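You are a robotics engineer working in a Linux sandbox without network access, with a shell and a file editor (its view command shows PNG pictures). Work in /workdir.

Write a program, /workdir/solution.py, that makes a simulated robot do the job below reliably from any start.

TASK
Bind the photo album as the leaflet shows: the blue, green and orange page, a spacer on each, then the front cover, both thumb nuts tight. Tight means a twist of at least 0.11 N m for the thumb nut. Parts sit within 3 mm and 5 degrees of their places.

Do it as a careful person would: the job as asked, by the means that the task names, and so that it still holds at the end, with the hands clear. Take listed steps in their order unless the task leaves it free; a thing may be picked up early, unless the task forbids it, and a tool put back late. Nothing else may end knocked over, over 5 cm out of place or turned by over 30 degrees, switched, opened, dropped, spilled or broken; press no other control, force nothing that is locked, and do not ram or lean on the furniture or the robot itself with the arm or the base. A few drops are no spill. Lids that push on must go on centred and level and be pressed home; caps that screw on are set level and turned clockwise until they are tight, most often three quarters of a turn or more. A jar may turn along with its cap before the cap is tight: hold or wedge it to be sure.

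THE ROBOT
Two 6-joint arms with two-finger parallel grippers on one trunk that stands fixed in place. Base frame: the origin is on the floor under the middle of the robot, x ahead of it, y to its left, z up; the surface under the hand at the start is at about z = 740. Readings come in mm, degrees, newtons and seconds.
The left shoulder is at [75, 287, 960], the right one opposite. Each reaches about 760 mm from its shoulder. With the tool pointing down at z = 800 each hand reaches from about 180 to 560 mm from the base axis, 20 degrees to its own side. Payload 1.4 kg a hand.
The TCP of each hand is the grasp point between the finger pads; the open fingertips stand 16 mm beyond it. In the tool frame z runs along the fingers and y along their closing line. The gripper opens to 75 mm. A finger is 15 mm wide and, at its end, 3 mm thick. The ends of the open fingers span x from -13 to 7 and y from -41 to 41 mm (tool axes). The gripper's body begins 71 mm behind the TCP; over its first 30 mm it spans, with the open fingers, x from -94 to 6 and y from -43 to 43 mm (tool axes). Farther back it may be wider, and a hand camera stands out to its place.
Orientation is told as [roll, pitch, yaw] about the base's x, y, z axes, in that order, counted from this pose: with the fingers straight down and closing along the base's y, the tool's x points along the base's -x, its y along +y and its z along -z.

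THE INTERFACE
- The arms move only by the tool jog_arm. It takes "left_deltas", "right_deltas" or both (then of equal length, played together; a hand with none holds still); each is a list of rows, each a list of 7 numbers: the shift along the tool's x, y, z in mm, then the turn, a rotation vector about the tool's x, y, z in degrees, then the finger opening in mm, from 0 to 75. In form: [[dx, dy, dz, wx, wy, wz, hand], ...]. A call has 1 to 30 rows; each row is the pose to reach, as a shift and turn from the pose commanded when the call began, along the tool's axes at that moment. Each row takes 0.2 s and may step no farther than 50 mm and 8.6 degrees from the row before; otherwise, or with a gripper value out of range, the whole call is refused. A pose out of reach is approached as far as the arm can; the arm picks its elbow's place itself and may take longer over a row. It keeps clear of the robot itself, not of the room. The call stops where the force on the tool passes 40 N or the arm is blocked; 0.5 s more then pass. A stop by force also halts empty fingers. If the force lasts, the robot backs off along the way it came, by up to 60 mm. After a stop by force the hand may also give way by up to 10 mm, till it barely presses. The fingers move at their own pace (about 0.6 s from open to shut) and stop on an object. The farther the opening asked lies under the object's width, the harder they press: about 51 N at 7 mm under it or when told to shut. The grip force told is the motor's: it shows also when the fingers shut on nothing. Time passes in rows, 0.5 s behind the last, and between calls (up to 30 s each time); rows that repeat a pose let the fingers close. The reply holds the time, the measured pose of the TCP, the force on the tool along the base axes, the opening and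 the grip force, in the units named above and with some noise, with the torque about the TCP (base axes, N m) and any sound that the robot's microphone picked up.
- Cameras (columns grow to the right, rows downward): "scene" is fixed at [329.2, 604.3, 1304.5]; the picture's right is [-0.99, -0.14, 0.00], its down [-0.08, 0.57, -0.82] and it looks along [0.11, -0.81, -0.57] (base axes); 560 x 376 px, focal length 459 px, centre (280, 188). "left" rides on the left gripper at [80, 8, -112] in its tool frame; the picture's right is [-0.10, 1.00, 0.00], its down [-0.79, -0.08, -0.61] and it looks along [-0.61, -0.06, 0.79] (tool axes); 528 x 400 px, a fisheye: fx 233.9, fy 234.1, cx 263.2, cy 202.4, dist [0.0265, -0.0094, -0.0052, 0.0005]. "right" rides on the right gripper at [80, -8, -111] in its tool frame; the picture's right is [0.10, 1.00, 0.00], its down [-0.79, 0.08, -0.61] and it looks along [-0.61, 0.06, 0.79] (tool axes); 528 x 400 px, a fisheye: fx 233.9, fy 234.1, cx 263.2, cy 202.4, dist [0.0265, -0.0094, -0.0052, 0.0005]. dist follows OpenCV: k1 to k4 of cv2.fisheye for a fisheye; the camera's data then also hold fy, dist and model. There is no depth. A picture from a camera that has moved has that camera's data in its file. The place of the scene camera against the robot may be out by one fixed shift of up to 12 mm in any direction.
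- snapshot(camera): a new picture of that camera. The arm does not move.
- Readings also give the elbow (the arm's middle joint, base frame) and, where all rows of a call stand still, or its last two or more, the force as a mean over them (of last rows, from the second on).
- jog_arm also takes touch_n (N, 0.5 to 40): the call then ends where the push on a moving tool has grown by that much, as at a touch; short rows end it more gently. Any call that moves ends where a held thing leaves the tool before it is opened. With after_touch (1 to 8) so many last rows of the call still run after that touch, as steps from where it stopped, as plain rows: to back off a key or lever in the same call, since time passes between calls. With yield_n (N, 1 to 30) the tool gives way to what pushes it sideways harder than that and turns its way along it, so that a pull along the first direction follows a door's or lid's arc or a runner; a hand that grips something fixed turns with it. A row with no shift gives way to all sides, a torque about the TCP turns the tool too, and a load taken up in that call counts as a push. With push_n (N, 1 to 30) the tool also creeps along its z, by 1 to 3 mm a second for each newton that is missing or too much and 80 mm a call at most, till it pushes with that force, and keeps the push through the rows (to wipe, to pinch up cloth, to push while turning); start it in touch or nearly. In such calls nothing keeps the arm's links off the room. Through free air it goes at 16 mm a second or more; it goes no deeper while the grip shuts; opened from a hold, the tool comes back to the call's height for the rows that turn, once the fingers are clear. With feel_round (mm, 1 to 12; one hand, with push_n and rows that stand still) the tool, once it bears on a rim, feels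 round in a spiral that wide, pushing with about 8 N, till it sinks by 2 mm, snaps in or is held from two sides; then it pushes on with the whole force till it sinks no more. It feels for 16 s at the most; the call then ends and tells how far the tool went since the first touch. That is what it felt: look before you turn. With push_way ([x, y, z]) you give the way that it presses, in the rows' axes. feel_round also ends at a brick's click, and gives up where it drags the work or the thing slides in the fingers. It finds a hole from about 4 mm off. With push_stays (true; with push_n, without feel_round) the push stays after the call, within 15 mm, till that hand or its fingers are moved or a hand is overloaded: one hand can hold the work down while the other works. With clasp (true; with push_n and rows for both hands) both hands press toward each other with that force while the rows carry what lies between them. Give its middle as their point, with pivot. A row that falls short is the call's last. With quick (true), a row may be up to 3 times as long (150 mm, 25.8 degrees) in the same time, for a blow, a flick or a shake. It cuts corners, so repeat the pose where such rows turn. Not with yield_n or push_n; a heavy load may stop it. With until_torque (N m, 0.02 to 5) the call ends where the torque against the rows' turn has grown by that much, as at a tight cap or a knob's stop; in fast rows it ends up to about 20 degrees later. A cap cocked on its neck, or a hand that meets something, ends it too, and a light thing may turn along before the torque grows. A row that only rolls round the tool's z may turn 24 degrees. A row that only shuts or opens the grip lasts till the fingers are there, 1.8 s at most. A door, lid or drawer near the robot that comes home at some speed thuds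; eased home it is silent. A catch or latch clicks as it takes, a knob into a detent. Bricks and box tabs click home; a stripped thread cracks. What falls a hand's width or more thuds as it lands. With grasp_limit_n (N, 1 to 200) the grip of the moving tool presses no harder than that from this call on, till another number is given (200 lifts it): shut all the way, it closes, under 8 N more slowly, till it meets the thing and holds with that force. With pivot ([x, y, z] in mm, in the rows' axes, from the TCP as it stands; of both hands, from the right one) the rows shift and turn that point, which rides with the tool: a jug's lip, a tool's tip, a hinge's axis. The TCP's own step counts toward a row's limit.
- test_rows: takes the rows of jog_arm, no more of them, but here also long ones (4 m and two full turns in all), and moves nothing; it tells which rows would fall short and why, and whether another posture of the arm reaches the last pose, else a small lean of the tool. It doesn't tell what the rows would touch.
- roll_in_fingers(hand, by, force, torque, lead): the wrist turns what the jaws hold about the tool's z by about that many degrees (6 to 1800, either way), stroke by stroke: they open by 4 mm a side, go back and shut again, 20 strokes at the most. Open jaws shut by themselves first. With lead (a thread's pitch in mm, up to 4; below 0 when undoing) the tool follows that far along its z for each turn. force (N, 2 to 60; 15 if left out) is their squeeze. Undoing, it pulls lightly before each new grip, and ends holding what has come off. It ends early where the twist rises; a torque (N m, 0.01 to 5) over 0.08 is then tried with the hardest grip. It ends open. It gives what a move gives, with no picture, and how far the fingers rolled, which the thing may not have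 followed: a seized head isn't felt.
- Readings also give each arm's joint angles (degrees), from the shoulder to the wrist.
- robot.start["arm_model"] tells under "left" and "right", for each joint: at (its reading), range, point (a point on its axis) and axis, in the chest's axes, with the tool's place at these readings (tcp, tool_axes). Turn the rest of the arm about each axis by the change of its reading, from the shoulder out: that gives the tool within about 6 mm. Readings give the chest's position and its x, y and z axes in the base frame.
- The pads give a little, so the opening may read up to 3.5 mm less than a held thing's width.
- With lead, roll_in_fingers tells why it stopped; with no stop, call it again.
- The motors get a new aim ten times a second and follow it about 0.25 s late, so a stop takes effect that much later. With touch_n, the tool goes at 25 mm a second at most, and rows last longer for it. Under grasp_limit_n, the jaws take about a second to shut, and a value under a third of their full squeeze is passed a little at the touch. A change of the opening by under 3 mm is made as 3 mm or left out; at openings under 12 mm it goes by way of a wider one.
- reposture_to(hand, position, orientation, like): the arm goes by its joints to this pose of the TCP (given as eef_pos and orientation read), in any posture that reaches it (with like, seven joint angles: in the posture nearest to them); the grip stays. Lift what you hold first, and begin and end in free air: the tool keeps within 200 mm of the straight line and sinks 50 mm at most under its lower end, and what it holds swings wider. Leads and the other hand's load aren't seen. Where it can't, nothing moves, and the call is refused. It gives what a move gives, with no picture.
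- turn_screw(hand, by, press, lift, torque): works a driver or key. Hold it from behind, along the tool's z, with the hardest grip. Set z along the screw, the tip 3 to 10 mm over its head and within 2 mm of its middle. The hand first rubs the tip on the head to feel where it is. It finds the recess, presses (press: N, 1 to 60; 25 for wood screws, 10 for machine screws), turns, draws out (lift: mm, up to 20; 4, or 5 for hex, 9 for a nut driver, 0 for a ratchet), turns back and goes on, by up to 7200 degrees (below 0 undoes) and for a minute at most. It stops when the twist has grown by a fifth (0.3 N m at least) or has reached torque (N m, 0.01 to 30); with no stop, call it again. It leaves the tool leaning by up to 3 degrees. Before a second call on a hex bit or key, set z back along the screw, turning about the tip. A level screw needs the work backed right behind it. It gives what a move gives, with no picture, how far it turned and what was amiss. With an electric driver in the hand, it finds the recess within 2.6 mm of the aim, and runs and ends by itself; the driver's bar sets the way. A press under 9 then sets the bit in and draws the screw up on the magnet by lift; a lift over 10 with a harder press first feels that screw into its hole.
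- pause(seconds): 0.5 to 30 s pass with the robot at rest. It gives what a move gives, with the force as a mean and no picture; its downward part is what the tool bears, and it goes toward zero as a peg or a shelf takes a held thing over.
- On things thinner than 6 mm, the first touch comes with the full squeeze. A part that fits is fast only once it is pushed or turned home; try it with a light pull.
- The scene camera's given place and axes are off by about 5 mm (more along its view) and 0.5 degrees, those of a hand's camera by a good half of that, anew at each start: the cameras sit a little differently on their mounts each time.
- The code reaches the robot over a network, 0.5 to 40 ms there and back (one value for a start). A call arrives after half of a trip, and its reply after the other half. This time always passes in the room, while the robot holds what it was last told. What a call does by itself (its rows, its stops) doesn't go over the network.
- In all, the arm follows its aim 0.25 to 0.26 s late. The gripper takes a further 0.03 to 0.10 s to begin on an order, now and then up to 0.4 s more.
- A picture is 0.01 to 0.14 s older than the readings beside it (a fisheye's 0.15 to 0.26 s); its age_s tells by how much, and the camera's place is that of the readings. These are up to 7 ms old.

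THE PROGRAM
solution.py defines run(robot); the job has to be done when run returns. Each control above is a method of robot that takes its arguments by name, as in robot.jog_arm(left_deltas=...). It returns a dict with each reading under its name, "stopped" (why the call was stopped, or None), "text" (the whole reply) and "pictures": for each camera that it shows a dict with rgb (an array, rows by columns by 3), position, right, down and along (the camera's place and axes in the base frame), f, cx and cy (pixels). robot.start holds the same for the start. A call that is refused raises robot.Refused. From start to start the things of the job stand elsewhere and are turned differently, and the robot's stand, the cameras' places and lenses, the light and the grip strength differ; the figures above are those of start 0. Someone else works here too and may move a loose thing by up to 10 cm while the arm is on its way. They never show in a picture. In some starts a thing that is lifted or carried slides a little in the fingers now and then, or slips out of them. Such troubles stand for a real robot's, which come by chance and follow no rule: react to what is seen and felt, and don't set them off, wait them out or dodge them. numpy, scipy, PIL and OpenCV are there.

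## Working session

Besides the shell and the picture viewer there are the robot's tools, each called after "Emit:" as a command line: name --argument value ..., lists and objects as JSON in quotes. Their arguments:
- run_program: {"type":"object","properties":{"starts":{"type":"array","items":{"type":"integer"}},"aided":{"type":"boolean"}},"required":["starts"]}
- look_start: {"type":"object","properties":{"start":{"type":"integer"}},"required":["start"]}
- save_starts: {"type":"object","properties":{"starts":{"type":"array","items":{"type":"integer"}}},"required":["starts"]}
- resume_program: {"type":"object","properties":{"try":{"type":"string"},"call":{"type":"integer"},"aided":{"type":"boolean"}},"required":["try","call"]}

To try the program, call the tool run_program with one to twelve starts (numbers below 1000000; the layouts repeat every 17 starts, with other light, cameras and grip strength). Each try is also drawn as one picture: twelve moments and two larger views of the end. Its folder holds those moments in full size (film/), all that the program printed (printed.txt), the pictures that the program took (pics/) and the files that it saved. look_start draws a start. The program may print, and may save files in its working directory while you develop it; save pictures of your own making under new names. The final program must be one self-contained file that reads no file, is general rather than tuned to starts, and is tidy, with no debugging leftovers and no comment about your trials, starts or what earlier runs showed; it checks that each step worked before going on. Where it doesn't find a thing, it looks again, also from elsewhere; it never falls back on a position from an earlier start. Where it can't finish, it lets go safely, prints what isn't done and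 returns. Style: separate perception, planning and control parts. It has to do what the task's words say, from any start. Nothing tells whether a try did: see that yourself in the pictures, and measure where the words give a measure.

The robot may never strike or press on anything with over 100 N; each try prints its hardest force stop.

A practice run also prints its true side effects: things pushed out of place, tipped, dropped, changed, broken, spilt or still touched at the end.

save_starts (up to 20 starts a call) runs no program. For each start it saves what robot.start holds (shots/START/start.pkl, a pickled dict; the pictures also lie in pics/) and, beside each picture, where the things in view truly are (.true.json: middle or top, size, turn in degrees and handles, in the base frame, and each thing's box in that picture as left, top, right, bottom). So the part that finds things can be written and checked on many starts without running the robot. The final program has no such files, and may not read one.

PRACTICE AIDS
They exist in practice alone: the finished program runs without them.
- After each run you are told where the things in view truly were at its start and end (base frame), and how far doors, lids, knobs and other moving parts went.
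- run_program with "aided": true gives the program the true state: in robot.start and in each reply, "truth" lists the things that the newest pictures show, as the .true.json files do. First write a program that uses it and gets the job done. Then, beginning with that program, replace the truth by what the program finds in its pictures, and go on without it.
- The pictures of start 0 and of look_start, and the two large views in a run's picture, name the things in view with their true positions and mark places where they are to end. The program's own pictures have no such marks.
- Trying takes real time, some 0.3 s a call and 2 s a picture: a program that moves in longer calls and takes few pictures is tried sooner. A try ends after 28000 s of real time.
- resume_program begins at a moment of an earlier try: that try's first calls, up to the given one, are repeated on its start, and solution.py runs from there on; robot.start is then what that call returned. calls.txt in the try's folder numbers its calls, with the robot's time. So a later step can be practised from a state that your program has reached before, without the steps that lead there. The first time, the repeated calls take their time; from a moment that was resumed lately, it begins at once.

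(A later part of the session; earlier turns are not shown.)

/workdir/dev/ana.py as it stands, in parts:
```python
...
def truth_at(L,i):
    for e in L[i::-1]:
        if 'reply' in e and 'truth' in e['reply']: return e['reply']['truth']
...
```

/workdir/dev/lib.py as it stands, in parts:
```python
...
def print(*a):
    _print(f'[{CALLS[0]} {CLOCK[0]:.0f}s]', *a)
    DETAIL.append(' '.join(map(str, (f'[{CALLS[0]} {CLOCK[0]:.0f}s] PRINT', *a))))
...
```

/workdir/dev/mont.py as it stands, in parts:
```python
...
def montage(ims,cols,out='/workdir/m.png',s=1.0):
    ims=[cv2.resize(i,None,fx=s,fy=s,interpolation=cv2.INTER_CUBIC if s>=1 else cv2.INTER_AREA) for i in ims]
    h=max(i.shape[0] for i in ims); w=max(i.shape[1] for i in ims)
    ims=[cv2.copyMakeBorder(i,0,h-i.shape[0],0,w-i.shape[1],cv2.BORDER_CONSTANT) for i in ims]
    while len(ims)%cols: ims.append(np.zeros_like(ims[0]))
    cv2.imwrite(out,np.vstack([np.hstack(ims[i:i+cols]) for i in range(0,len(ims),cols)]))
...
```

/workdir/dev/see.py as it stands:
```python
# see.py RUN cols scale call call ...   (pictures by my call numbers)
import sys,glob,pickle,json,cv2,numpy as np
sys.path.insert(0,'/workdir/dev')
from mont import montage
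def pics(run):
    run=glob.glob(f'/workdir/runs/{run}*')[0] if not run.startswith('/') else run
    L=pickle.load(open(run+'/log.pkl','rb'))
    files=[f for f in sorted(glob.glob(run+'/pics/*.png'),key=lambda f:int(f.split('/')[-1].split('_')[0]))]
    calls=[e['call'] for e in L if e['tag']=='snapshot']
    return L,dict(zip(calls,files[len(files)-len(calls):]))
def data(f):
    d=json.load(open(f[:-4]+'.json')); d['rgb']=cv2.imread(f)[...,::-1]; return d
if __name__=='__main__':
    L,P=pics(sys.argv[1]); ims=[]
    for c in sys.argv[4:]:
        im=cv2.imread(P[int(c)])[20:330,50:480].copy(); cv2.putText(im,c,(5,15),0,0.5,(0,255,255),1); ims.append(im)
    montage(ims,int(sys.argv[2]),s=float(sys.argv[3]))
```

```bash
cd /workdir/runs; cut -c1-330 015_start184/detail.txt | sed -n '/put on spacer1/,$p' | head -120
```

```text
[51 91s] ===== put on spacer1
[54 99s]   look r cam [-0.2  0.6  0.6  0.2 -0.3 -0.1] room 1242 0.64
[54 99s]   candidate spacer1 [ 319.43 -102.27  748.61] 0.68 0.26 [105.     0.69   0.94   0.88]
[54 99s]   candidate spacer1 [ 314.92 -150.76  757.  ] 0.13 1.44 [103.     0.56   0.94   0.88]
[54 99s]   candidate spacer1 [ 319.51 -102.28  748.53] 0.63 0.28 [105.     0.69   0.94   0.88]
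[54 99s]   candidate spacer1 [ 325.65 -150.51  757.73] 0.46 0.03 [104.     0.34   0.94   0.86]
[54 99s]   candidate spacer1 [ 332.91 -102.05  748.72] 0.76 0.07 [104.     0.48   0.94   0.75]
[54 99s]   candidate spacer1 [ 306.36 -150.45  759.21] 0.46 0.46 [95.    0.42  0.94  0.8 ]
[54 99s]   candidate spacer1 [304.23 283.87 759.45] -0.0 0.17 [104.     0.49   0.95   0.78]
[54 99s]   candidate spacer1 [ 308.87 -102.42  748.67] 0.78 0.07 [106.     0.49   0.93   0.66]
[54 99s] found spacer1 [ 319.51 -102.28  748.53] 0.63 0.28 moved [-1.01 -0.01 -0.47 -0.07 -0.27 -0.1 ]
[54 99s] carry right 0.56 direct [317.79  96.72 756.  ] 0.61 lean 7.0 heading 0.63 0.61
[56 108s]   look r cam [ 1.8 -0.1  0.9  0.3  0.3  0.3] room 1346 0.61 | spacer1 [ 0.4 -0.2 -0.1 -0.   0.   0. ] [101.     0.75   0.95   0.91] 
[56 108s] grasp miss [ 0.13  0.2  -0.93  0.14  0.52  0.41]
[58 112s]   look r cam [ 0.8 -0.7  0.4  0.1  0.1 -0. ] room 1158 0.61 | spacer1 [ 0.2 -0.  -0.1 -0.   0.   0. ] [100.     0.76   0.95   0.92] 
[58 112s] grasp miss [-0.79 -0.4  -0.19  0.11  0.21 -0.03]
[59 113s] closed 16.9
[60 113s]   look r cam [ 0.1 -0.1 -0.1 -0.1 -0.  -0. ] room 1167 0.6 | spacer1 [-0.1 -1.  -0.1 -0.   0.  -0. ] [55.    0.74  0.95  0.93] 
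[63 121s]   look r cam [-2.6  0.1 -1.9 -0.5 -0.   0. ] room 1458 0.59 | back [-0.1  0.1  0.  -0.  -0.  -0.1] [82.    0.64  0.85  0.86]  | spacer1 [ 0.4 -0.  -0.2 -0.1  0.3 -0.1] [61.    0.64  0.95  0.97] 
[65 126s]   look r cam [-0.3  0.5 -0.5 -0.1  0.1 -0. ] room 1279 0.58 | spacer1 [ 0.4  0.  -0.1 -0.1  0.3 -0. ] [61.    0.69  0.95  0.96] 
[65 126s] holes [ 0.42 -0.19  1.53  0.42 -0.08  1.9 ] slid [-0.34  0.02  0.15  0.1   0.31 -0.01]
[67 129s]   look r cam [ 0.6 -0.5  0.3  0.1  0.   0.1] room 1253 0.58 | spacer1 [ 0.3  0.  -0.1 -0.1  0.4  0. ] [61.    0.67  0.95  0.96] 
[67 129s] in [ 0.79  0.25 -2.82  0.79  0.33 -3.08]
[68 131s] down 30.18 [-0.34 -0.33 30.62 -0.34 -0.16 30.13] [-0.8  0.4  0.9]
[69 133s] down 18.62 [ 0.62  0.51 19.53  0.62  0.58 19.16] [0.1 1.  0.9]
[70 135s] down 7.53 [-0.41 -0.37  8.08 -0.41 -0.21  7.47] [ 0.  -0.7 -0.2]
[72 136s]   look r cam [ 0.6  0.1 -0.1 -0.2 -0.  -0. ] room 1041 0.53 | spacer1 [-0.   0.1  0.  -0.   0.5  0.1] [50.    0.44  0.94  0.82] UNSEEN
[72 136s]   look r cam [ 0.6  0.1 -0.1 -0.2 -0.1 -0. ] room 1040 0.53 | spacer1 [-0.2  0.1  0.3  0.1  0.8  0.1] [51.    0.44  0.94  0.82] UNSEEN
[72 136s] PRINT Trying to put on spacer1: spacer1 is not where it should be
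[75 142s] ===== put on spacer1
[78 150s]   look l cam [ 0.3  0.4  1.  -0.3 -0.3  0.3] room 1223 0.67
[78 150s]   candidate spacer1 [317.83  96.58 756.57] 0.63 0.17 [91.    0.58  0.95  0.9 ]
[78 150s]   candidate spacer1 [317.82  96.76 760.52] 0.58 0.06 [82.    0.56  0.95  0.89]
[78 150s]   candidate spacer1 [317.81  96.95 764.47] 0.52 0.07 [86.    0.53  0.95  0.85]
[78 150s]   candidate spacer1 [317.8   97.02 768.8 ] 0.49 0.12 [88.    0.46  0.94  0.82]
[78 150s]   candidate spacer1 [317.82  96.97 773.88] 0.5 0.11 [82.    0.37  0.94  0.76]
[78 150s]   candidate spacer1 [318.61  96.3  756.11] 0.62 0.19 [87.    0.61  0.94  0.89]
[78 150s]   candidate spacer1 [287.19 100.12 791.88] 0.52 0.14 [104.     0.28   0.94   0.88]
[78 150s]   candidate spacer1 [298.87 100.3  792.39] 0.46 0.12 [106.     0.25   0.94   0.88]
[78 150s]   candidate spacer1 [ 313.03 -140.96  758.91] 0.38 0.61 [106.     0.64   0.88   0.88]
[78 150s]   candidate spacer1 [279.32 100.13 792.31] 0.34 0.04 [106.     0.29   0.94   0.87]
[78 150s]   candidate spacer1 [304.62 294.52 758.75] 0.46 0.2 [91.    0.56  0.95  0.79]
[78 150s]   candidate spacer1 [ 312.22 -186.68  758.78] -0.55 0.22 [106.     0.44   0.85   0.79]
[78 150s] found spacer1 [ 313.03 -140.96  758.91] 0.38 0.61 moved [  -4.97 -236.98    3.03    0.22    0.22   -0.19]
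[78 150s] carry right 0.53 direct [317.82  96.83 756.  ] 0.54 lean 7.0 heading 0.36 0.54
[81 165s]   look r cam [ 0.5  1.1  1.   0.7 -0.2  0. ] room 1254 0.56 | spacer1 [-2.1 -1.3 -0.   0.   0.   0.2] [79.    0.2   0.87  0.53] UNSEEN
[81 165s]   look r cam [ 0.5  1.1  1.   0.7 -0.2  0. ] room 1223 0.58 | spacer1 [ -2.5 -10.8  -0.4   0.    0.2  -2.1] [86.    0.42  0.94  0.8 ] UNSEEN
[81 165s] PRINT Trying to put on spacer1: spacer1 is not where it should be
[84 169s] ===== put on spacer1
[86 172s]   look r cam [-0.1 -0.2 -1.5 -0.3 -0.1 -0.4] room 1110 0.58
[86 172s]   candidate spacer1 [317.82  96.77 755.  ] 0.5 0.1 [75.    0.52  0.94  0.92]
[86 172s]   candidate spacer1 [317.8   96.65 756.77] 0.58 0.09 [84.    0.44  0.94  0.92]
[86 172s]   candidate spacer1 [ 311.3  -152.63  756.39] 0.85 0.19 [106.     0.6    0.94   0.86]
[86 172s]   candidate spacer1 [ 316.08 -200.11  757.99] 0.4 0.27 [53.    0.53  0.95  0.87]
[86 172s]   candidate spacer1 [317.11  95.27 756.24] -0.12 0.22 [96.    0.53  0.94  0.91]
[86 172s]   candidate spacer1 [ 325.53 -152.37  757.2 ] 0.66 0.11 [101.     0.48   0.94   0.87]
[88 177s]   look r cam [-0.2 -0.4 -1.3 -0.2  0.1 -0.2] room 698 0.48
[88 177s]   candidate spacer1 [317.82  96.77 755.  ] 0.54 0.03 [43.    0.51  0.94  0.92]
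[88 177s]   candidate spacer1 [ 311.35 -152.67  758.11] 0.46 0.39 [100.     0.66   0.94   0.9 ]
[88 177s]   candidate spacer1 [ 310.09 -199.86  758.92] 0.34 0.64 [63.    0.66  0.95  0.91]
[88 177s]   candidate spacer1 [ 299.54 -152.84  758.2 ] 0.42 0.05 [100.     0.54   0.94   0.73]
[88 177s]   candidate spacer1 [ 320.92 -152.58  757.49] 0.44 0.07 [92.    0.57  0.95  0.89]
[88 177s]   candidate spacer1 [ 319.23 -199.78  758.12] 0.54 0.07 [57.    0.53  0.95  0.92]
[88 177s]   candidate spacer1 [ 296.64 -199.99  758.3 ] 0.82 0.15 [59.    0.5   0.94  0.75]
[88 177s]   candidate spacer1 [311.56  94.09 756.66] -0.68 0.21 [66.    0.42  0.93  0.9 ]
[88 177s]   candidate spacer1 [ 332.68 -152.55  757.66] 0.27 0.04 [76.    0.61  0.95  0.89]
[88 177s] found spacer1 [ 310.09 -199.86  758.92] 0.34 0.64 moved [ -2.93 -58.9    0.01  -0.14   0.05  -0.04]
[88 177s] carry right 0.56 direct [317.82  96.83 756.  ] 0.54 lean 7.0 heading 0.33 0.54
[90 186s]   look r cam [ 0.7  0.7  2.2  0.6 -0.3  0.5] room 1116 0.55 | spacer1 [ 0.2  0.8  0.  -0.  -0.  -0.5] [80.    0.02  0.2  -0.13] UNSEEN
[90 186s]   look r cam [ 0.7  0.6  2.3  0.6 -0.2  0.5] room 1126 0.56 | spacer1 [-5.8  6.7  0.1  0.  -0.1  3.1] [76.    0.15  0.18 -0.06] UNSEEN
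[90 186s] PRINT Trying to put on spacer1: spacer1 is not where it should be
[93 191s] ===== put on spacer1
[95 194s]   look r cam [-0.4  0.4 -1.9 -0.1 -0.1 -0.4] room 1162 0.5
[95 194s]   candidate spacer1 [317.81  96.81 755.35] 0.52 0.1 [64.    0.46  0.94  0.93]
[95 194s]   candidate spacer1 [317.81  96.72 757.91] 0.59 0.14 [87.    0.34  0.94  0.9 ]
[95 194s]   candidate spacer1 [ 309.81 -155.34  757.09] -0.11 0.29 [71.    0.51  0.94  0.87]
[95 194s]   candidate spacer1 [ 315.97 -231.99  748.83] 1.63 0.21 [104.     0.69   0.95   0.86]
[95 194s]   candidate spacer1 [ 323.7  -155.85  757.92] -0.56 0.07 [65.    0.4   0.94  0.87]
[95 194s]   candidate spacer1 [315.67  93.93 756.96] -0.28 0.09 [103.     0.49   0.93   0.91]
[95 194s]   candidate spacer1 [ 328.92 -231.62  749.01] 1.45 0.14 [102.     0.49   0.95   0.73]
[95 194s]   candidate spacer1 [ 301.02 -155.54  758.02] -0.02 0.07 [65.    0.46  0.93  0.77]
[95 194s] found spacer1 [ 315.97 -231.99  748.83] 1.63 0.21 moved [  5.88 -32.14 -10.09  -0.07  -0.85   1.29]
[95 194s] carry right 4.6 direct [317.82  96.83 756.  ] 0.54 lean 7.0 heading 1.63 0.54
[97 203s]   look r cam [ 0.6 -0.2  2.4  0.2 -0.   0.2] room 1077 0.57 | spacer1 [ 0.3 -0.2  0.  -0.  -0.   0.3] [92.    0.72  0.94  0.92] 
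[97 203s] grasp miss [-0.22  1.3   1.59  0.16  0.21  0.02]
[99 206s]   look r cam [ 0.4  0.4 -0.2 -0.1  0.1  0.2] room 829 0.59 | spacer1 [ 0.3  0.   0.   0.  -0.   0.1] [81.    0.73  0.95  0.89] 
[99 206s] grasp miss [-0.74  0.54  0.41  0.2   0.18  0.15]
[100 208s] closed 16.9
[101 208s]   look r cam [ 0.4 -0.3  0.3  0.   0.1 -0.1] room 827 0.58 | spacer1 [ 0.1 -0.8 -0.  -0.  -0.  -0.1] [55.    0.68  0.95  0.89] 
[104 217s]   look r cam [-1.2 -1.4 -2.3 -0.9  0.4  0. ] room 1460 0.54 | back [ 0.2 -0.2  0.   0.   0.  -0.1] [83.    0.46  0.94  0.39]  | spacer1 [ 0.1  0.1 -0.2 -0.1  0.  -0.1] [61.    0.72  0.95  0.76] 
[106 221s]   look r cam [ 0.  -0.4 -0.5 -0.  -0.1  0. ] room 1284 0.57 | spacer1 [-0.   0.  -0.1 -0.  -0.1  0. ] [61.    0.61  0.95  0.79] 
[106 221s] holes [ 0.4  -1.13  1.94  0.4  -0.96  2.42] slid [ 0.02  0.04  0.12  0.04 -0.08 -0.03]
[108 226s]   look r cam [-0.2  0.  -0.2 -0.  -0.   0. ] room 1311 0.56 | spacer1 [-0.1  0.  -0.   0.  -0.1  0.1] [61.    0.56  0.95  0.78] 
[108 226s] holes [1.21 1.12 2.92 1.21 1.03 3.21] slid [ 0.07  0.03  0.02 -0.01 -0.08 -0.07]
[110 230s]   look r cam [ 0.2  0.3  0.2  0.  -0.  -0. ] room 1270 0.57 | spacer1 [-0.   0.1 -0.1 -0.1 -0.1  0. ] [61.    0.66  0.95  0.8 ] 
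[110 230s] holes [-0.58 -0.48  2.43 -0.58 -0.51  2.34] slid [ 0.03  0.05  0.07  0.12 -0.1  -0.05]
[112 233s]   look r cam [ 0.1 -0.5  0.1 -0.   0.1  0.1] room 1258 0.57 | spacer1 [-0.1  0.  -0.1 -0.  -0.2 -0. ] [61.    0.66  0.95  0.8 ] 
[112 233s] in [-0.37 -0.69 -4.16 -0.37 -0.83 -4.18]
[113 235s] down 28.84 [ 0.95  0.25 30.32  0.95  0.13 30.3 ] [-0.3  1.2  0.1]
[114 237s] down 18.32 [ 0.03 -0.46 20.58  0.03 -0.58 20.67] [-0.1  0.2 -0.5]
[115 238s] down 8.67 [ 0.46 -0.65  9.99  0.46 -0.69  9.73] [-2.7 -3.4  0.9]
[117 240s]   look r cam [ 1.1 -0.1  0.3 -0.1 -0.1 -0.2] room 1143 0.52 | spacer1 [-0.   0.  -0.1 -0.   0.3  0. ] [40.    0.47  0.95  0.81] 
[117 240s] down -1.5 [ 1.18  0.05  8.67  1.18 -0.01  8.09] [-1.2 -1.9  4. ]
[119 246s]   look r cam [ 0.3  0.  -0.1  0.   0.2 -0. ] room 1137 0.54 | spacer1 [-0.1  0.  -0.1 -0.  -0.1  0.1] [47.    0.45  0.95  0.83] UNSEEN
[119 246s]   look r cam [ 0.3  0.1 -0.1  0.   0.2 -0. ] room 1136 0.54 | spacer1 [-0.3  0.1  0.   0.2 -0.   0.2] [47.    0.45  0.95  0.84] 
[119 246s] CAUGHT 1 [0.25 0.29 8.56 0.24 0.81 8.7 ]
[121 249s]   look r cam [-0.7 -0.1  0.  -0.1 -0.1  0.2] room 1134 0.54 | spacer1 [-0.   0.  -0.1 -0.  -0.1 -0. ] [44.    0.45  0.95  0.81] 
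[121 249s] down -1.5 [0.73 0.79 8.23 0.73 0.99 8.32] [-1.  -0.3  3. ]
[123 255s]   look r cam [ 1.   0.1 -0.3  0.2  0.1 -0.3] room 1132 0.54 | spacer1 [ 0.1 -0.   0.1  0.1  0.4  0. ] [41.    0.51  0.95  0.8 ] 
[123 255s] CAUGHT 2 [1.25 0.59 8.78 1.25 0.67 8.35]
[125 257s]   look r cam [-0.2 -0.   0.2 -0.1  0.   0.1] room 1134 0.54 | spacer1 [0.1 0.  0.1 0.  0.4 0.1] [41.    0.54  0.95  0.8 ] 
[125 257s] down -1.5 [1.35 0.63 8.63 1.35 0.81 8.23] [0.4 0.6 4.1]
[127 263s]   look r cam [-1.4  1.  -0.6 -0.2 -0.  -0.3] room 1140 0.53 | spacer1 [-0.2  0.1 -0.1 -0.1 -0.2  0. ] [47.    0.42  0.94  0.83] UNSEEN
[127 263s]   look r cam [-1.4  1.  -0.7 -0.2 -0.  -0.3] room 1143 0.53 | spacer1 [-0.2  0.2 -0.4 -0.5 -0.3  0.3] [49.    0.42  0.94  0.82] UNSEEN
[127 263s] PRINT Trying to put on spacer1: spacer1 is not where it should be
[130 268s] ===== put on spacer1
[133 277s]   look l cam [ 0.3 -0.7  0.2 -0.   0.1  0. ] room 1191 0.6
[133 277s]   candidate spacer1 [318.13  96.78 756.04] 0.45 0.11 [92.    0.44  0.95  0.91]
[133 277s]   candidate spacer1 [318.13  96.98 760.22] 0.37 0.23 [86.    0.51  0.95  0.9 ]
[133 277s]   candidate spacer1 [318.12  97.09 764.16] 0.24 0.31 [91.    0.51  0.95  0.87]
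```

```bash
cd /workdir/runs; cut -c1-300 015_start181/detail.txt | sed -n '/put on orange/,$p' | head -50; grep -n "slip" 015_start181/calls.txt | head; sed -n 148,156p 015_start181/calls.txt | cut -c1-300
```

```text
[141 269s] ===== put on orange
[141 269s] carry left 0.64 direct [360.27 -36.02 777.  ] -1.55 lean 0.0 heading 28.81 28.45
[144 280s]   look l cam [-0.9 -1.1  2.1 -0.4 -0.2 -0.1] room 764 0.64 | orange [ 0.2  0.2 -0.1 -0.1  0.   0.1] [242.     0.73   0.97   0.92] 
[144 280s] grasp miss [-0.67 -3.78  4.12 -0.5  -0.45 -0.11]
[146 283s]   look l cam [ 0.4 -0.3  0.4 -0.   0.1 -0. ] room 725 0.59 | orange [ 0.1 -0.2 -0.1 -0.   0.2  0. ] [235.     0.72   0.97   0.91] 
[146 283s] grasp miss [-0.22 -0.3   2.1  -0.09  0.14  0.13]
[148 287s]   look l cam [-0.1  0.1 -0.2 -0.   0.1 -0. ] room 730 0.59 | orange [ 0.1 -0.  -0.1 -0.   0.1 -0.1] [231.     0.72   0.97   0.91] 
[148 287s] grasp miss [-0.71 -0.55  0.06  0.03  0.16 -0.03]
[149 289s] closed 24.1
[150 289s]   look l cam [ 0.1  0.1  0.1  0.  -0.   0.1] room 702 0.59 | orange [-0.3  0.2 -0.1 -0.   0.1 -0.1] [204.     0.75   0.97   0.92] 
[152 294s] STOP stopped in row 9 (left hand): the held thing left the tool; the commanded pose is now the measured one [348.22 -37.13 848.73]
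[152 294s] PRINT Trying to put on orange: the left arm stopped in row 9 (left hand): the held thing left the tool; the commanded pose is now the measured one
[154 296s] ===== put on orange
[156 298s]   look l cam [ 0.5  1.  -1.4  0.3 -0.1  0.2] room 825 0.52
[158 304s]   look l cam [ 0.1  0.2 -0.2  0.2  0.1 -0.1] room 671 0.47
[160 309s]   look l cam [-1.4 -0.1  0.6 -0.3 -0.1 -0.1] room 933 0.5
[160 309s]   candidate orange [ 500.14 -229.02  771.19] -89.1 0.27 [32.    0.43  0.82  0.73]
[163 320s]   look r cam [ 0.8 -0.3  1.   0.3 -0.1 -0.2] room 1081 0.48
[166 332s]   look l cam [ 1.   0.2 -0.8  0.1 -0.   0.1] room 757 0.5
[168 338s]   look l cam [-1.6 -0.1  0.6 -0.   0.2 -0.2] room 1260 0.48
[171 348s]   look r cam [-0.5  1.8  0.4  0.2 -0.2  0.2] room 918 0.39
[171 348s]   look r cam [-1.2  2.1  0.1  0.2 -0.4  0.1] room 945 0.38
[173 355s]   look r cam [-0.1  0.3  0.4  0.  -0.1  0.1] room 1283 0.54
[176 364s]   look l cam [-0.5 -0.4  0.8 -0.5 -0.5  0.2] room 918 0.44
[178 371s]   look l cam [ 0.5 -0.1  0.6 -0.   0.1  0. ] room 1212 0.44
[178 371s] PRINT Trying to put on orange: orange is nowhere in view
[180 376s] ===== put on orange
[182 379s]   look l cam [ 1.5  0.5 -1.8  0.4  0.1  0. ] room 834 0.51
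[184 385s]   look l cam [ 0.1  0.  -0.3  0.2  0.2 -0.1] room 678 0.47
[186 390s]   look l cam [-1.2 -0.4  1.1 -0.3 -0.1 -0.1] room 919 0.52
[186 390s]   candidate orange [ 499.78 -229.03  771.03] -88.31 0.26 [40.    0.44  0.82  0.71]
[189 401s]   look r cam [ 1.  -1.  -0.4 -0.3  0.4 -0.3] room 1062 0.48
[192 412s]   look l cam [ 1.3  0.3 -0.9  0.2  0.1  0.2] room 755 0.52
[194 418s]   look l cam [-1.8  0.3  0.4  0.   0.1 -0.2] room 1251 0.48
[197 428s]   look r cam [-0.6  0.7  0.2  0.3 -0.2  0.1] room 903 0.39
[197 428s]   look r cam [-1.1  0.9 -0.2  0.3 -0.3  0.1] room 912 0.38
[199 436s]   look r cam [ 0.1  0.1 -0.1 -0.1 -0.2  0.2] room 1270 0.54
[202 445s]   look l cam [-0.4 -0.4  0.8 -0.6 -0.6  0.3] room 893 0.44
[204 451s]   look l cam [ 0.6 -0.2  0.6 -0.1  0.2 -0.2] room 1234 0.44
[204 451s] PRINT Trying to put on orange: orange is nowhere in view
[206 457s] ===== put on orange
[208 460s]   look l cam [ 1.4  0.6 -1.4  0.6  0.2  0.1] room 833 0.52
[210 465s]   look l cam [-0.1 -0.  -0.3  0.1  0.1 -0. ] room 684 0.48
[212 471s]   look l cam [-1.1 -0.7  1.1 -0.2 -0.1 -0.1] room 937 0.5
[212 471s]   candidate orange [ 500.18 -229.03  771.14] -88.64 0.26 [39.    0.45  0.82  0.72]
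[215 482s]   look r cam [ 0.9 -1.4 -0.3 -0.3  0.4 -0.3] room 1065 0.48
[218 493s]   look l cam [ 1.7  0.3 -1.2 -0.  -0.   0.2] room 755 0.51
[220 499s]   look l cam [-2.6  0.   0.3  0.1  0.2 -0.2] room 1253 0.49
[223 510s]   look r cam [-0.9  0.4  0.6  0.3 -0.2  0.1] room 937 0.39
[223 510s]   look r cam [-1.4  1.   1.2  0.3 -0.2  0.1] room 927 0.39
148 287.2 s snapshot
149 288.6 s jog_arm
150 288.6 s snapshot
151 291.4 s jog_arm
152 293.5 s jog_arm
153 294.4 s jog_arm
154 295.6 s jog_arm
155 298.1 s jog_arm
156 298.1 s snapshot
```

```bash
cd /workdir/dev; export OMP_NUM_THREADS=1; cat > t40.py <<'E'
from ana import *
import sys
L,P=pics('015_start181'); print(list(P)[-40:])
cs=[c for c in P if 145<=c<=172][:9]
ims=[]
for c in cs:
    im=cv2.imread(P[c]); cv2.putText(im,str(c),(5,15),0,0.5,(0,255,255),1); ims.append(im)
montage(ims,3,s=1.2)
print([t for t in truth_at(L,len(L)-1) if 'page' in t['name']])
E
python t40.py
```

```text
[0 0s] [182, 184, 186, 189, 192, 194, 197, 199, 202, 204, 208, 210, 212, 215, 218, 220, 223, 225, 228, 230, 234, 236, 238, 241, 244, 246, 249, 251, 254, 256, 260, 262, 264, 267, 270, 272, 275, 277, 280, 282]
[0 0s] [{'name': 'album page', 'centre': [364.0, -22.0, 759.0], 'size': [146.0, 106.0, 12.0], 'yaw': -90.0, 'tilt': 0, 'foot_top_z': [753.0, 765.0]}, {'name': 'album page', 'centre': [364.0, -21.0, 771.0], 'size': [146.0, 106.0, 12.0], 'yaw': -90.0, 'tilt': 0, 'foot_top_z': [765.0, 777.0]}, {'name': 'album page', 'centre': [364.0, 33.0, 805.0], 'size': [146.0, 106.0, 12.0], 'yaw': -87.0, 'tilt': 18, 'foot_top_z': [776.0, 833.0]}]
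```

View /workdir/m.png

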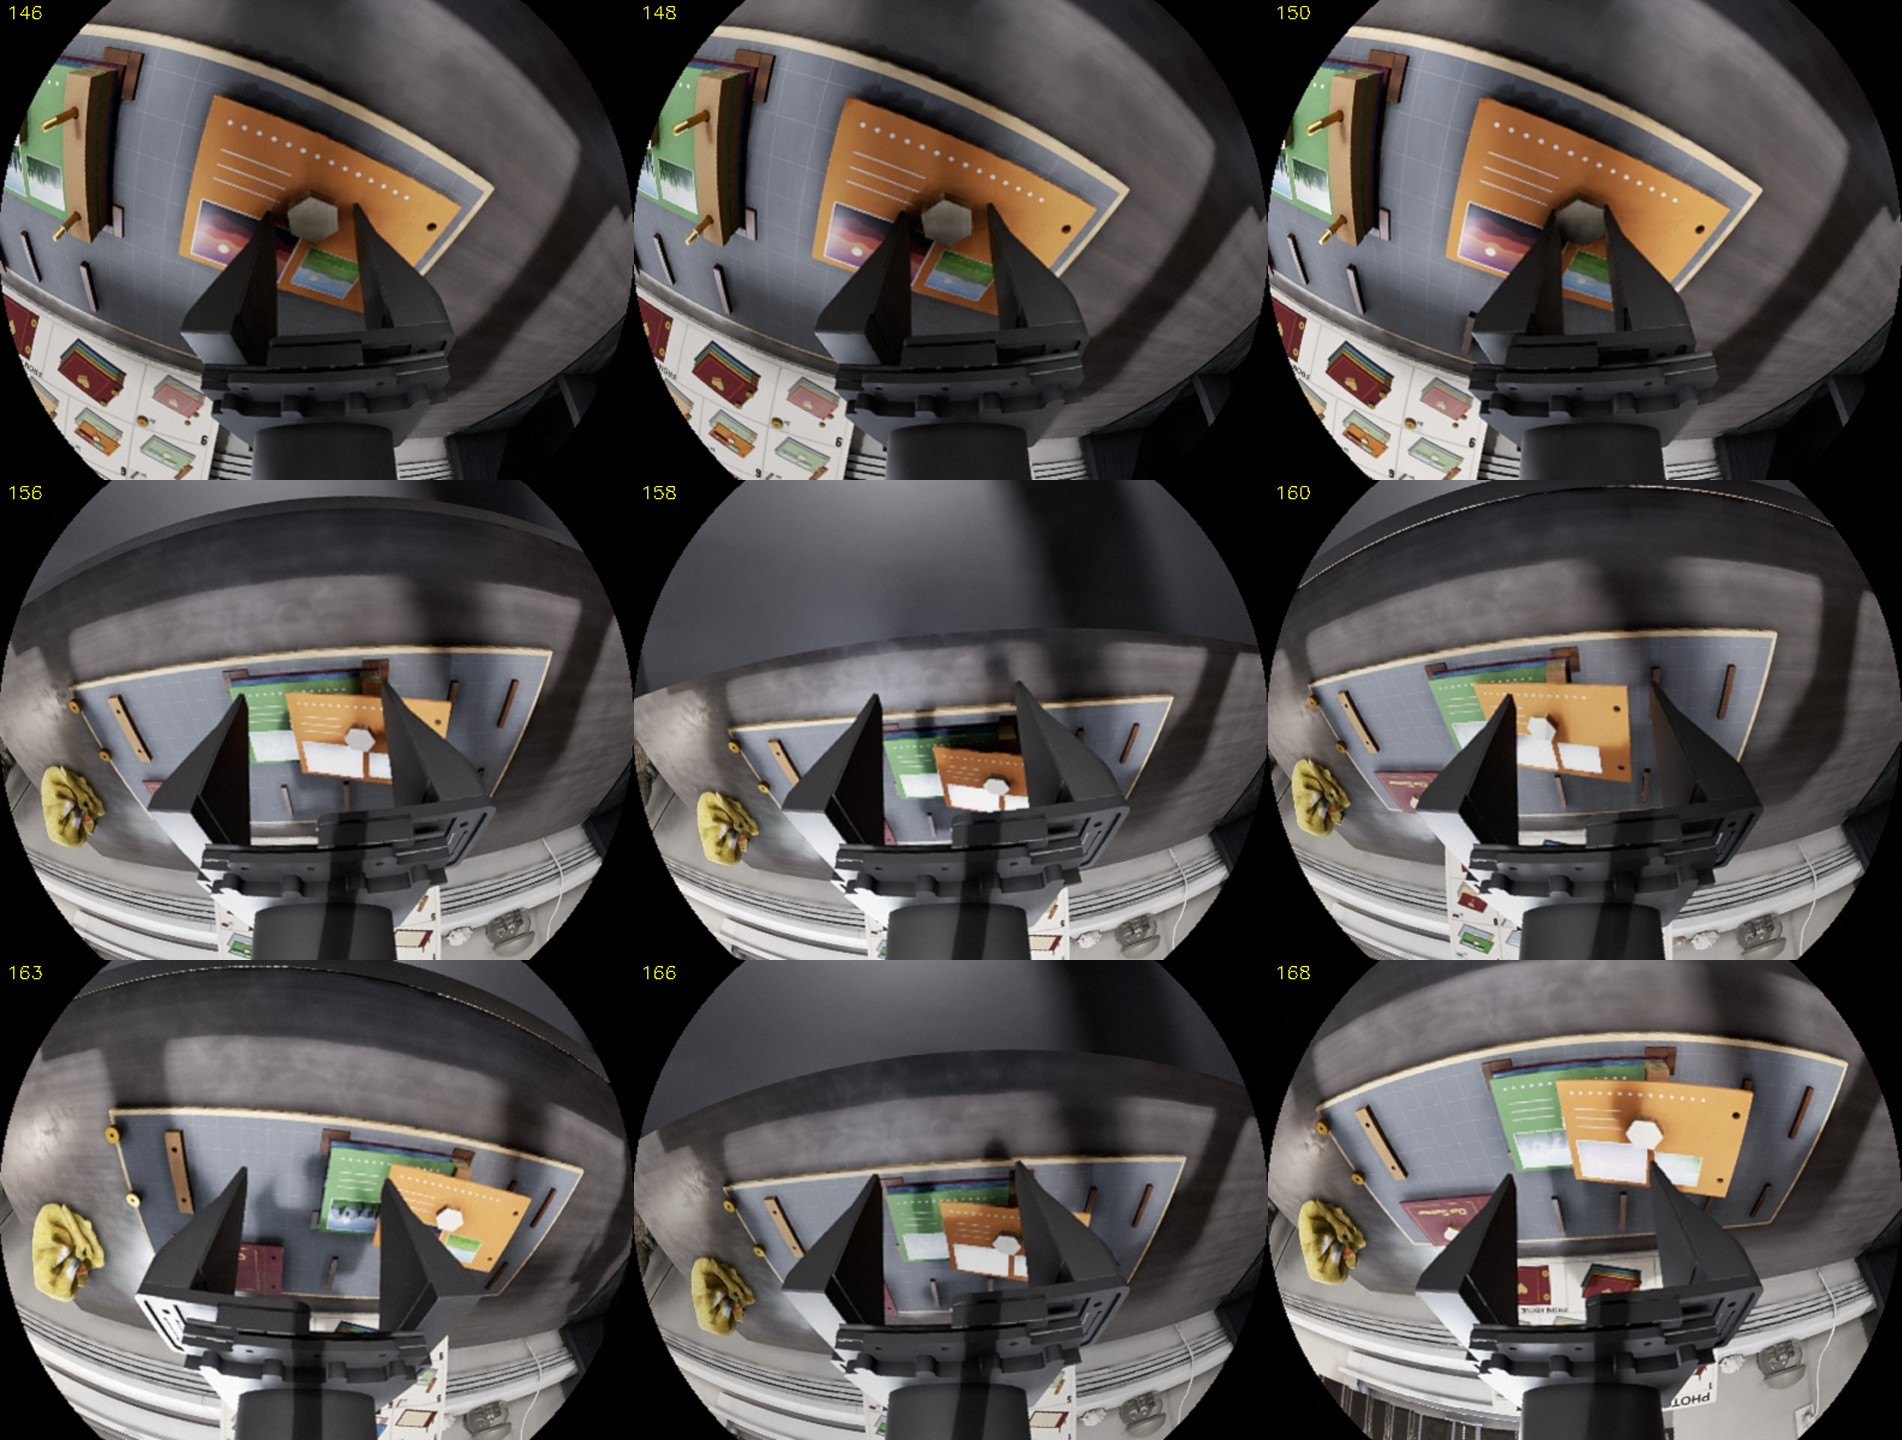

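```bash
cd /workdir/runs; grep -H "left the tool" */detail.txt | grep STOP | cut -c1-200; echo; for s in 173 176; do echo == $s; cut -c1-260 015_start$s/detail.txt | sed -n '/put on nut1/,/put on nut2/p' | grep -v candidate | head -60; done
```

```text
015_start170/detail.txt:[144 276s] STOP stopped in row 8 (left hand): the held thing left the tool; the commanded pose is now the measured one [401.32 130.19 836.26]
015_start176/detail.txt:[31 53s] STOP stopped in row 10 (left hand): the held thing left the tool; the commanded pose is now the measured one [449.03  68.59 849.41]
015_start179/detail.txt:[121 240s] STOP stopped in row 8 (right hand): the held thing left the tool; the commanded pose is now the measured one [411.52 -32.78 798.46]
015_start181/detail.txt:[152 294s] STOP stopped in row 9 (left hand): the held thing left the tool; the commanded pose is now the measured one [348.22 -37.13 848.73]

== 173
[246 493s] ===== put on nut1
[246 493s] carry right 4.69 relay [371.51 -40.8  749.  ] 1.56 lean 0.0 heading 1.56 1.56
[248 504s]   look r cam [-0.5  1.3  3.1  0.7 -0.7 -0.2] room 692 0.47 | nut1 [ 0.5 -0.1 -0.   0.   0.  -0. ] [48.    0.79  0.97  0.94] 
[248 504s] grasp miss [ 1.05  3.5   5.96  0.79 -0.74 -0.36]
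[250 508s]   look r cam [ 0.   0.  -0.3 -0.  -0.1 -0. ] room 629 0.47 | nut1 [-0.  -0.1 -0.  -0.   0.   0. ] [47.    0.8   0.97  0.94] 
[250 508s] grasp miss [ 1.04  1.63  1.31  0.08 -0.11 -0.07]
[252 512s]   look r cam [ 0.5  0.2  0.3 -0.1 -0.1 -0.1] room 541 0.4 | nut1 [ 0.1  0.  -0.  -0.   0.   0. ] [49.    0.74  0.98  0.96] 
[252 512s]   look r cam [ 0.5  0.2  0.3 -0.1 -0.1 -0.1] room 529 0.4 | nut1 [ 0.1  0.  -0.  -0.   0.   0. ] [49.    0.74  0.98  0.96] 
[252 512s] grasp miss [ 0.34  0.19  0.09  0.13 -0.09  0.01]
[253 513s] closed 18.7
[254 513s]   look r cam [ 0.1 -0.3 -0.2  0.1  0.   0. ] room 499 0.4
[257 522s]   look r cam [ 0.8 -1.  -0.9 -0.3  0.6  0.1] room 683 0.56 | nut1 [ 0.3  0.1  0.  -0.   0.  -0. ] [30.    0.59  0.97  0.82] 
[261 528s]   look r cam [ 0.8  0.1 -0.7  0.  -0.  -0.3] room 862 0.68 | nut1 [ 0.3 -1.5 -0.   0.   0.  -0. ] [47.    0.68  0.97  0.93] 
[261 528s] ===== put on nut1
[261 528s] carry left 0.7 direct [378.78 148.03 793.  ] 1.27 lean 7.0 heading 1.56 1.27
[265 541s]   look l cam [ 0.4  0.5 -2.4  0.5  0.   0. ] room 746 0.55 | nut1 [ 0.9 -0.3 -0.  -0.   0.   0. ] [49.    0.73  0.91  0.71] 
[265 541s] grasp miss [ 0.66  1.51 -2.26  0.36 -0.18 -0.22]
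[267 545s]   look l cam [ 0.1 -0.1 -0.2  0.1  0.   0. ] room 651 0.52 | nut1 [-0.  -0.1 -0.   0.   0.   0. ] [48.    0.84  0.96  0.87] 
[267 545s] grasp miss [ 0.51  0.63  0.83  0.05 -0.3  -0.16]
[268 547s] closed 18.7
[269 547s]   look l cam [-0.   0.3  0.  -0.   0.   0. ] room 638 0.49
[272 555s]   look l cam [-0.7 -1.6  2.  -0.3 -0.6 -0. ] room 893 0.55 | back [ 0.1  0.   0.   0.   0.  -0. ] [42.    0.66  0.87  0.81]  | nut1 [-0.1 -0.  -0.  -0.   0.  -0. ] [31.    0.73  0.98  0.81] 
[274 559s]   look l cam [ 0.1  0.9 -0.2 -0.2  0.3  0. ] room 797 0.56 | nut1 [-0.1 -0.1 -0.  -0.   0.  -0. ] [30.    0.71  0.98  0.84] 
[274 559s] holes [-0.52  1.11  2.41] slid [0. 0. 0. 0. 0. 0.]
[276 563s]   look l cam [ 0.  -0.6  0.1  0.   0.  -0. ] room 804 0.55 | nut1 [-0.1 -0.1 -0.  -0.   0.   0. ] [30.    0.73  0.98  0.84] 
[276 563s] holes [-1.47 -0.43  1.92] slid [0. 0. 0. 0. 0. 0.]
[278 566s]   look l cam [-0.2  0.2  0.2  0.  -0.  -0.1] room 799 0.55 | nut1 [ 0. -0. -0. -0.  0.  0.] [30.    0.73  0.98  0.84] 
[278 566s] holes [-0.43  1.54  2.28] slid [0. 0. 0. 0. 0. 0.]
[280 570s]   look l cam [ 0.4 -0.2 -0.4  0.1  0.   0.1] room 796 0.57 | nut1 [-0.2 -0.   0.  -0.   0.   0. ] [31.    0.72  0.98  0.83] 
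[280 570s] holes [-1.01 -0.33  2.16] slid [0. 0. 0. 0. 0. 0.]
[282 573s]   look l cam [ 0.1  0.3  0.4 -0.  -0.   0. ] room 778 0.55 | nut1 [-0. -0. -0. -0.  0. -0.] [30.    0.76  0.98  0.76] 
[282 573s] in [ 0.43 -0.02 -3.47]
[286 580s]   look l cam [0.4 0.4 0.2 0.  0.5 0.2] room 733 0.58 | nut1 [ 0.  -0.  -0.5  0.   0.  -0. ] [49.    0.86  0.99  0.91]  | back [-0.1 -0.1 -0.   0.  -0.   0. ] [27.    0.65  0.86  0.59] UNSEEN
[286 580s] placed [ 0.03 -0.01  3.52]
[286 580s] checkpoint
[286 580s] ===== tighten nut1
[286 580s] turning left 0 60 -120
[288 588s]   look l cam [ 0.2  0.4  1.8 -0.2 -0.2 -0.1] room 717 0.66 | nut1 [ 0.   0.   2.2 -0.   0.   0. ] [48.    0.65  0.98  0.9 ] 
[290 592s]   look l cam [-0.1 -0.3  0.9  0.1  0.1 -0.1] room 645 0.65
[298 601s] loose [ 0.01 -0.04] [0.07 0.04 0.   0.04 0.04]
[298 601s] PRINT Trying to tighten nut1: the fingers have lost the nut
[301 605s] ===== tighten nut1
[301 605s] turning left 0 60 -120
[303 609s]   look l cam [-0.1  0.3 -0.4 -0.1  0.  -0.1] room 693 0.64 | nut1 [ 0.  -0.   0.1  0.   0.  -0. ] [45.    0.59  0.98  0.87] 
[305 613s]   look l cam [ 0.3  1.1 -0.2  0.  -0.1  0.2] room 572 0.65
[313 622s] loose [0.04 0.01] [ 0.01  0.06  0.    0.01 -0.04]
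[315 628s] STOP stopped in row 11 (left hand): the torque grew by the amount asked; the commanded pose is now the measured one [378.2  147.25 812.59]
[315 628s] stroke True -87.84 18.6 -0.04 [([380.0, 143.0, 804.0], -52.0, 0)]
[324 640s] loose [-0.01  0.02] [-0.01 -0.01  0.02  0.02 -0.01]
[326 646s] stroke False -119.12 17.8 0.06 [([382.0, 143.0, 802.0], 85.0, 0)]
[328 652s] stroke False -119.44 17.6 0.02 [([381.0, 143.0, 802.0], -97.0, 0)]
[330 659s] stroke False -118.83 17.6 0.07 [([382.0, 144.0, 802.0], 84.0, 0)]
[332 666s] stroke False -119.23 17.6 0.03 [([382.0, 144.0, 801.0], -97.0, 0)]
[334 672s] STOP stopped in row 9 (left hand): the torque grew by the amount asked; the commanded pose is now the measured one [379.44 148.57 811.64]
[334 672s] stroke True -45.15 17.7 -0.05 [([381.0, 143.0, 801.0], 158.0, 0)]
[343 683s] loose [0.03 0.05] [-0.02 -0.05 -0.03 -0.05 -0.01]
[345 688s] stroke False -119.53 17.6 0.02 [([381.0, 144.0, 800.0], -55.0, 0)]
[347 695s] stroke False -119.33 17.5 -0.01 [([381.0, 144.0, 800.0], 127.0, 0)]
[349 702s] stroke False -119.23 17.6 0.0 [([381.0, 144.0, 800.0], -53.0, 0)]
[351 710s] stroke False -119.23 17.6 0.03 [([381.0, 144.0, 799.0], 128.0, 0)]
== 176
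[248 483s] ===== put on nut1
[248 483s] carry right 2.16 direct [282.23 140.17 793.  ] 58.17 lean 14.0 heading -1.88 58.17
[251 492s]   look r cam [-0.4  0.9  2.4  0.7 -0.4  0.3] room 687 0.36 | nut1 [ 0.  0.  0. -0. -0.  0.] [50.    0.    0.24  0.01] UNSEEN
[251 492s]   look r cam [-0.3  0.8  2.5  0.7 -0.4  0.3] room 679 0.37 | nut1 [ 1.2 -8.1  0.  -0.   0.  -0. ] [48.    0.11  0.28 -0.1 ] UNSEEN
[251 492s] PRINT Trying to put on nut1: nut1 is not where it should be
[254 497s] ===== put on nut1
[256 499s]   look r cam [-0.4  0.4 -0.9  0.1 -0.2 -0.3] room 739 0.58
[256 499s] found nut1 [ 300.81 -176.68  749.  ] 0.0 0.0 moved [32.32 41.33  0.   -0.    0.    1.88]
[256 499s] carry right 2.18 direct [282.23 140.17 793.  ] 58.17 lean 14.0 heading 0.0 58.17
[258 507s]   look r cam [-0.  -1.   1.4 -0.2  0.1  0.1] room 767 0.46 | nut1 [ 0.5 -0.  -0.   0.   0.   0. ] [48.    0.78  0.96  0.7 ] 
[258 507s] grasp miss [-1.65 -0.55  1.07 -0.12  0.22  0.13]
[260 511s]   look r cam [ 0.4  0.3 -0.3 -0.1  0.   0.1] room 601 0.42 | nut1 [ 0.1  0.  -0.   0.   0.   0. ] [48.    0.79  0.96  0.69] 
[260 511s] grasp miss [ 1.33  1.14  0.31  0.11 -0.03  0.28]
[261 512s] closed 18.5
[262 512s]   look r cam [ 0.  -0.1  0.   0.  -0.   0.1] room 610 0.4
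[262 512s]   look r cam [-0.  -0.   0.  -0.  -0.   0.1] room 633 0.39
[266 524s]   look r cam [ 1.1 -0.7 -0.5 -0.9  0.6  0.1] room 654 0.7 | back [ 0.1 -0.2 -0.   0.   0.  -0.1] [47.    0.73  0.92  0.81]  | nut1 [ 0.2  0.4  0.  -0.   0.   0. ] [30.    0.72  0.95  0.86] 
[268 528s]   look r cam [ 0.1 -0.1  0.7  0.  -0.   0. ] room 692 0.68 | nut1 [ 0.1  0.1  0.  -0.   0.  -0. ] [29.    0.75  0.94  0.74] 
[268 528s] holes [ 0.21 -0.52  3.51] slid [ 0.  0.  0. -0.  0. -0.]
[270 531s]   look r cam [-0.3  0.3 -0.4 -0.1  0.  -0. ] room 647 0.67 | nut1 [ 0.   0.2  0.  -0.   0.  -0. ] [30.    0.71  0.93  0.74] 
[270 531s] in [ 0.71  1.2  -2.61]
[274 539s]   look r cam [ 0.8  0.  -0.9  0.1 -0.1 -0.4] room 886 0.64 | nut1 [ 0.   0.1  1.1 -0.   0.   0. ] [50.    0.83  0.95  0.45]  | back [0. 0. 0. 0. 0. 0.] [0.   0.   0.92 0.81] UNSEEN
[274 539s] placed [0.05 0.06 5.13]
[274 539s] checkpoint
[274 539s] ===== tighten nut1
[274 539s] turning left 0 45 -135
[277 549s]   look l cam [ 0.8  0.9  2.5 -0.2  0.1  0.1] room 756 0.68 | nut1 [-0.   0.   0.4 -0.  -0.  -0. ] [48.    0.61  0.98  0.88] 
[279 553s]   look l cam [ 0.4 -0.8  1.3 -0.   0.1 -0. ] room 639 0.68
[287 562s] loose [-0.03 -0.02] [0.04 0.03 0.04 0.04 0.04]
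[287 562s] PRINT Trying to tighten nut1: the fingers have lost the nut
[290 566s] ===== tighten nut1
[290 566s] turning left 0 45 -135
[292 569s]   look l cam [-1.2 -0.1 -0.9 -0.1  0.1 -0.4] room 648 0.69 | nut1 [-0.   0.   0.3 -0.  -0.   0. ] [45.    0.64  0.98  0.89] 
[294 572s]   look l cam [ 0.9 -0.2  0.8  0.3 -0.1  0.2] room 590 0.66
[302 582s] loose [0.01 0.02] [0.01 0.03 0.01 0.04 0.01]
[304 588s] stroke False -134.27 19.1 0.09 [([281.0, 144.0, 803.0], -42.0, 0)]
[306 595s] stroke False -134.3 17.8 0.02 [([281.0, 144.0, 802.0], -121.0, 0)]
[308 601s] STOP stopped in row 8 (left hand): the torque grew by the amount asked; the commanded pose is now the measured one [270.83 157.14 813.21]
[308 601s] stroke True -53.68 17.2 -0.01 [([281.0, 144.0, 803.0], -159.0, 0)]
[317 612s] loose [-0.01  0.07] [-0.   -0.04  0.01  0.01 -0.05]
[319 618s] stroke False -134.18 17.8 0.05 [([282.0, 143.0, 802.0], -21.0, 0)]
[321 624s] stroke False -133.66 17.5 0.11 [([281.0, 144.0, 802.0], 161.0, 0)]
[323 633s] stroke False -133.85 17.5 0.07 [([281.0, 144.0, 801.0], -18.0, 0)]
[325 640s] stroke False -133.44 17.5 0.07 [([281.0, 144.0, 801.0], 163.0, 0)]
[327 646s] stroke False -133.84 17.5 0.06 [([281.0, 144.0, 800.0], -18.0, 0)]
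[329 653s] stroke False -134.24 17.5 0.02 [([281.0, 144.0, 800.0], 162.0, 0)]
[331 661s] stroke False -133.76 17.5 0.12 [([282.0, 144.0, 800.0], -17.0, 0)]
[333 668s] stroke False -134.06 17.5 0.04 [([281.0, 144.0, 799.0], 163.0, 0)]
[335 674s] stroke False -134.0 17.5 0.02 [([282.0, 144.0, 799.0], -16.0, 0)]
[337 679s] STOP stopped in row 3 (left hand): the torque grew by the amount asked; the commanded pose is now the measured one [281.61 141.25 812.16]
[337 679s] stroke True 24.42 17.8 -0.03 [([280.0, 144.0, 799.0], -39.0, 0)]
[347 690s] tight [0.   0.03] [0.07 0.12 0.15 0.17 0.18 0.27]
[350 693s]   look l cam [-0.5 -0.6 -3.6 -0.2 -0.3  0.1] room 777 0.68 | nut1 [ 0.   0.   0.5 -0.   0.  -0. ] [50.    0.58  0.98  0.74] 
[350 693s] nut True 2242.5 [0.03 0.05 0.45]
[350 693s] checkpoint
[350 693s] ===== put on nut2
```

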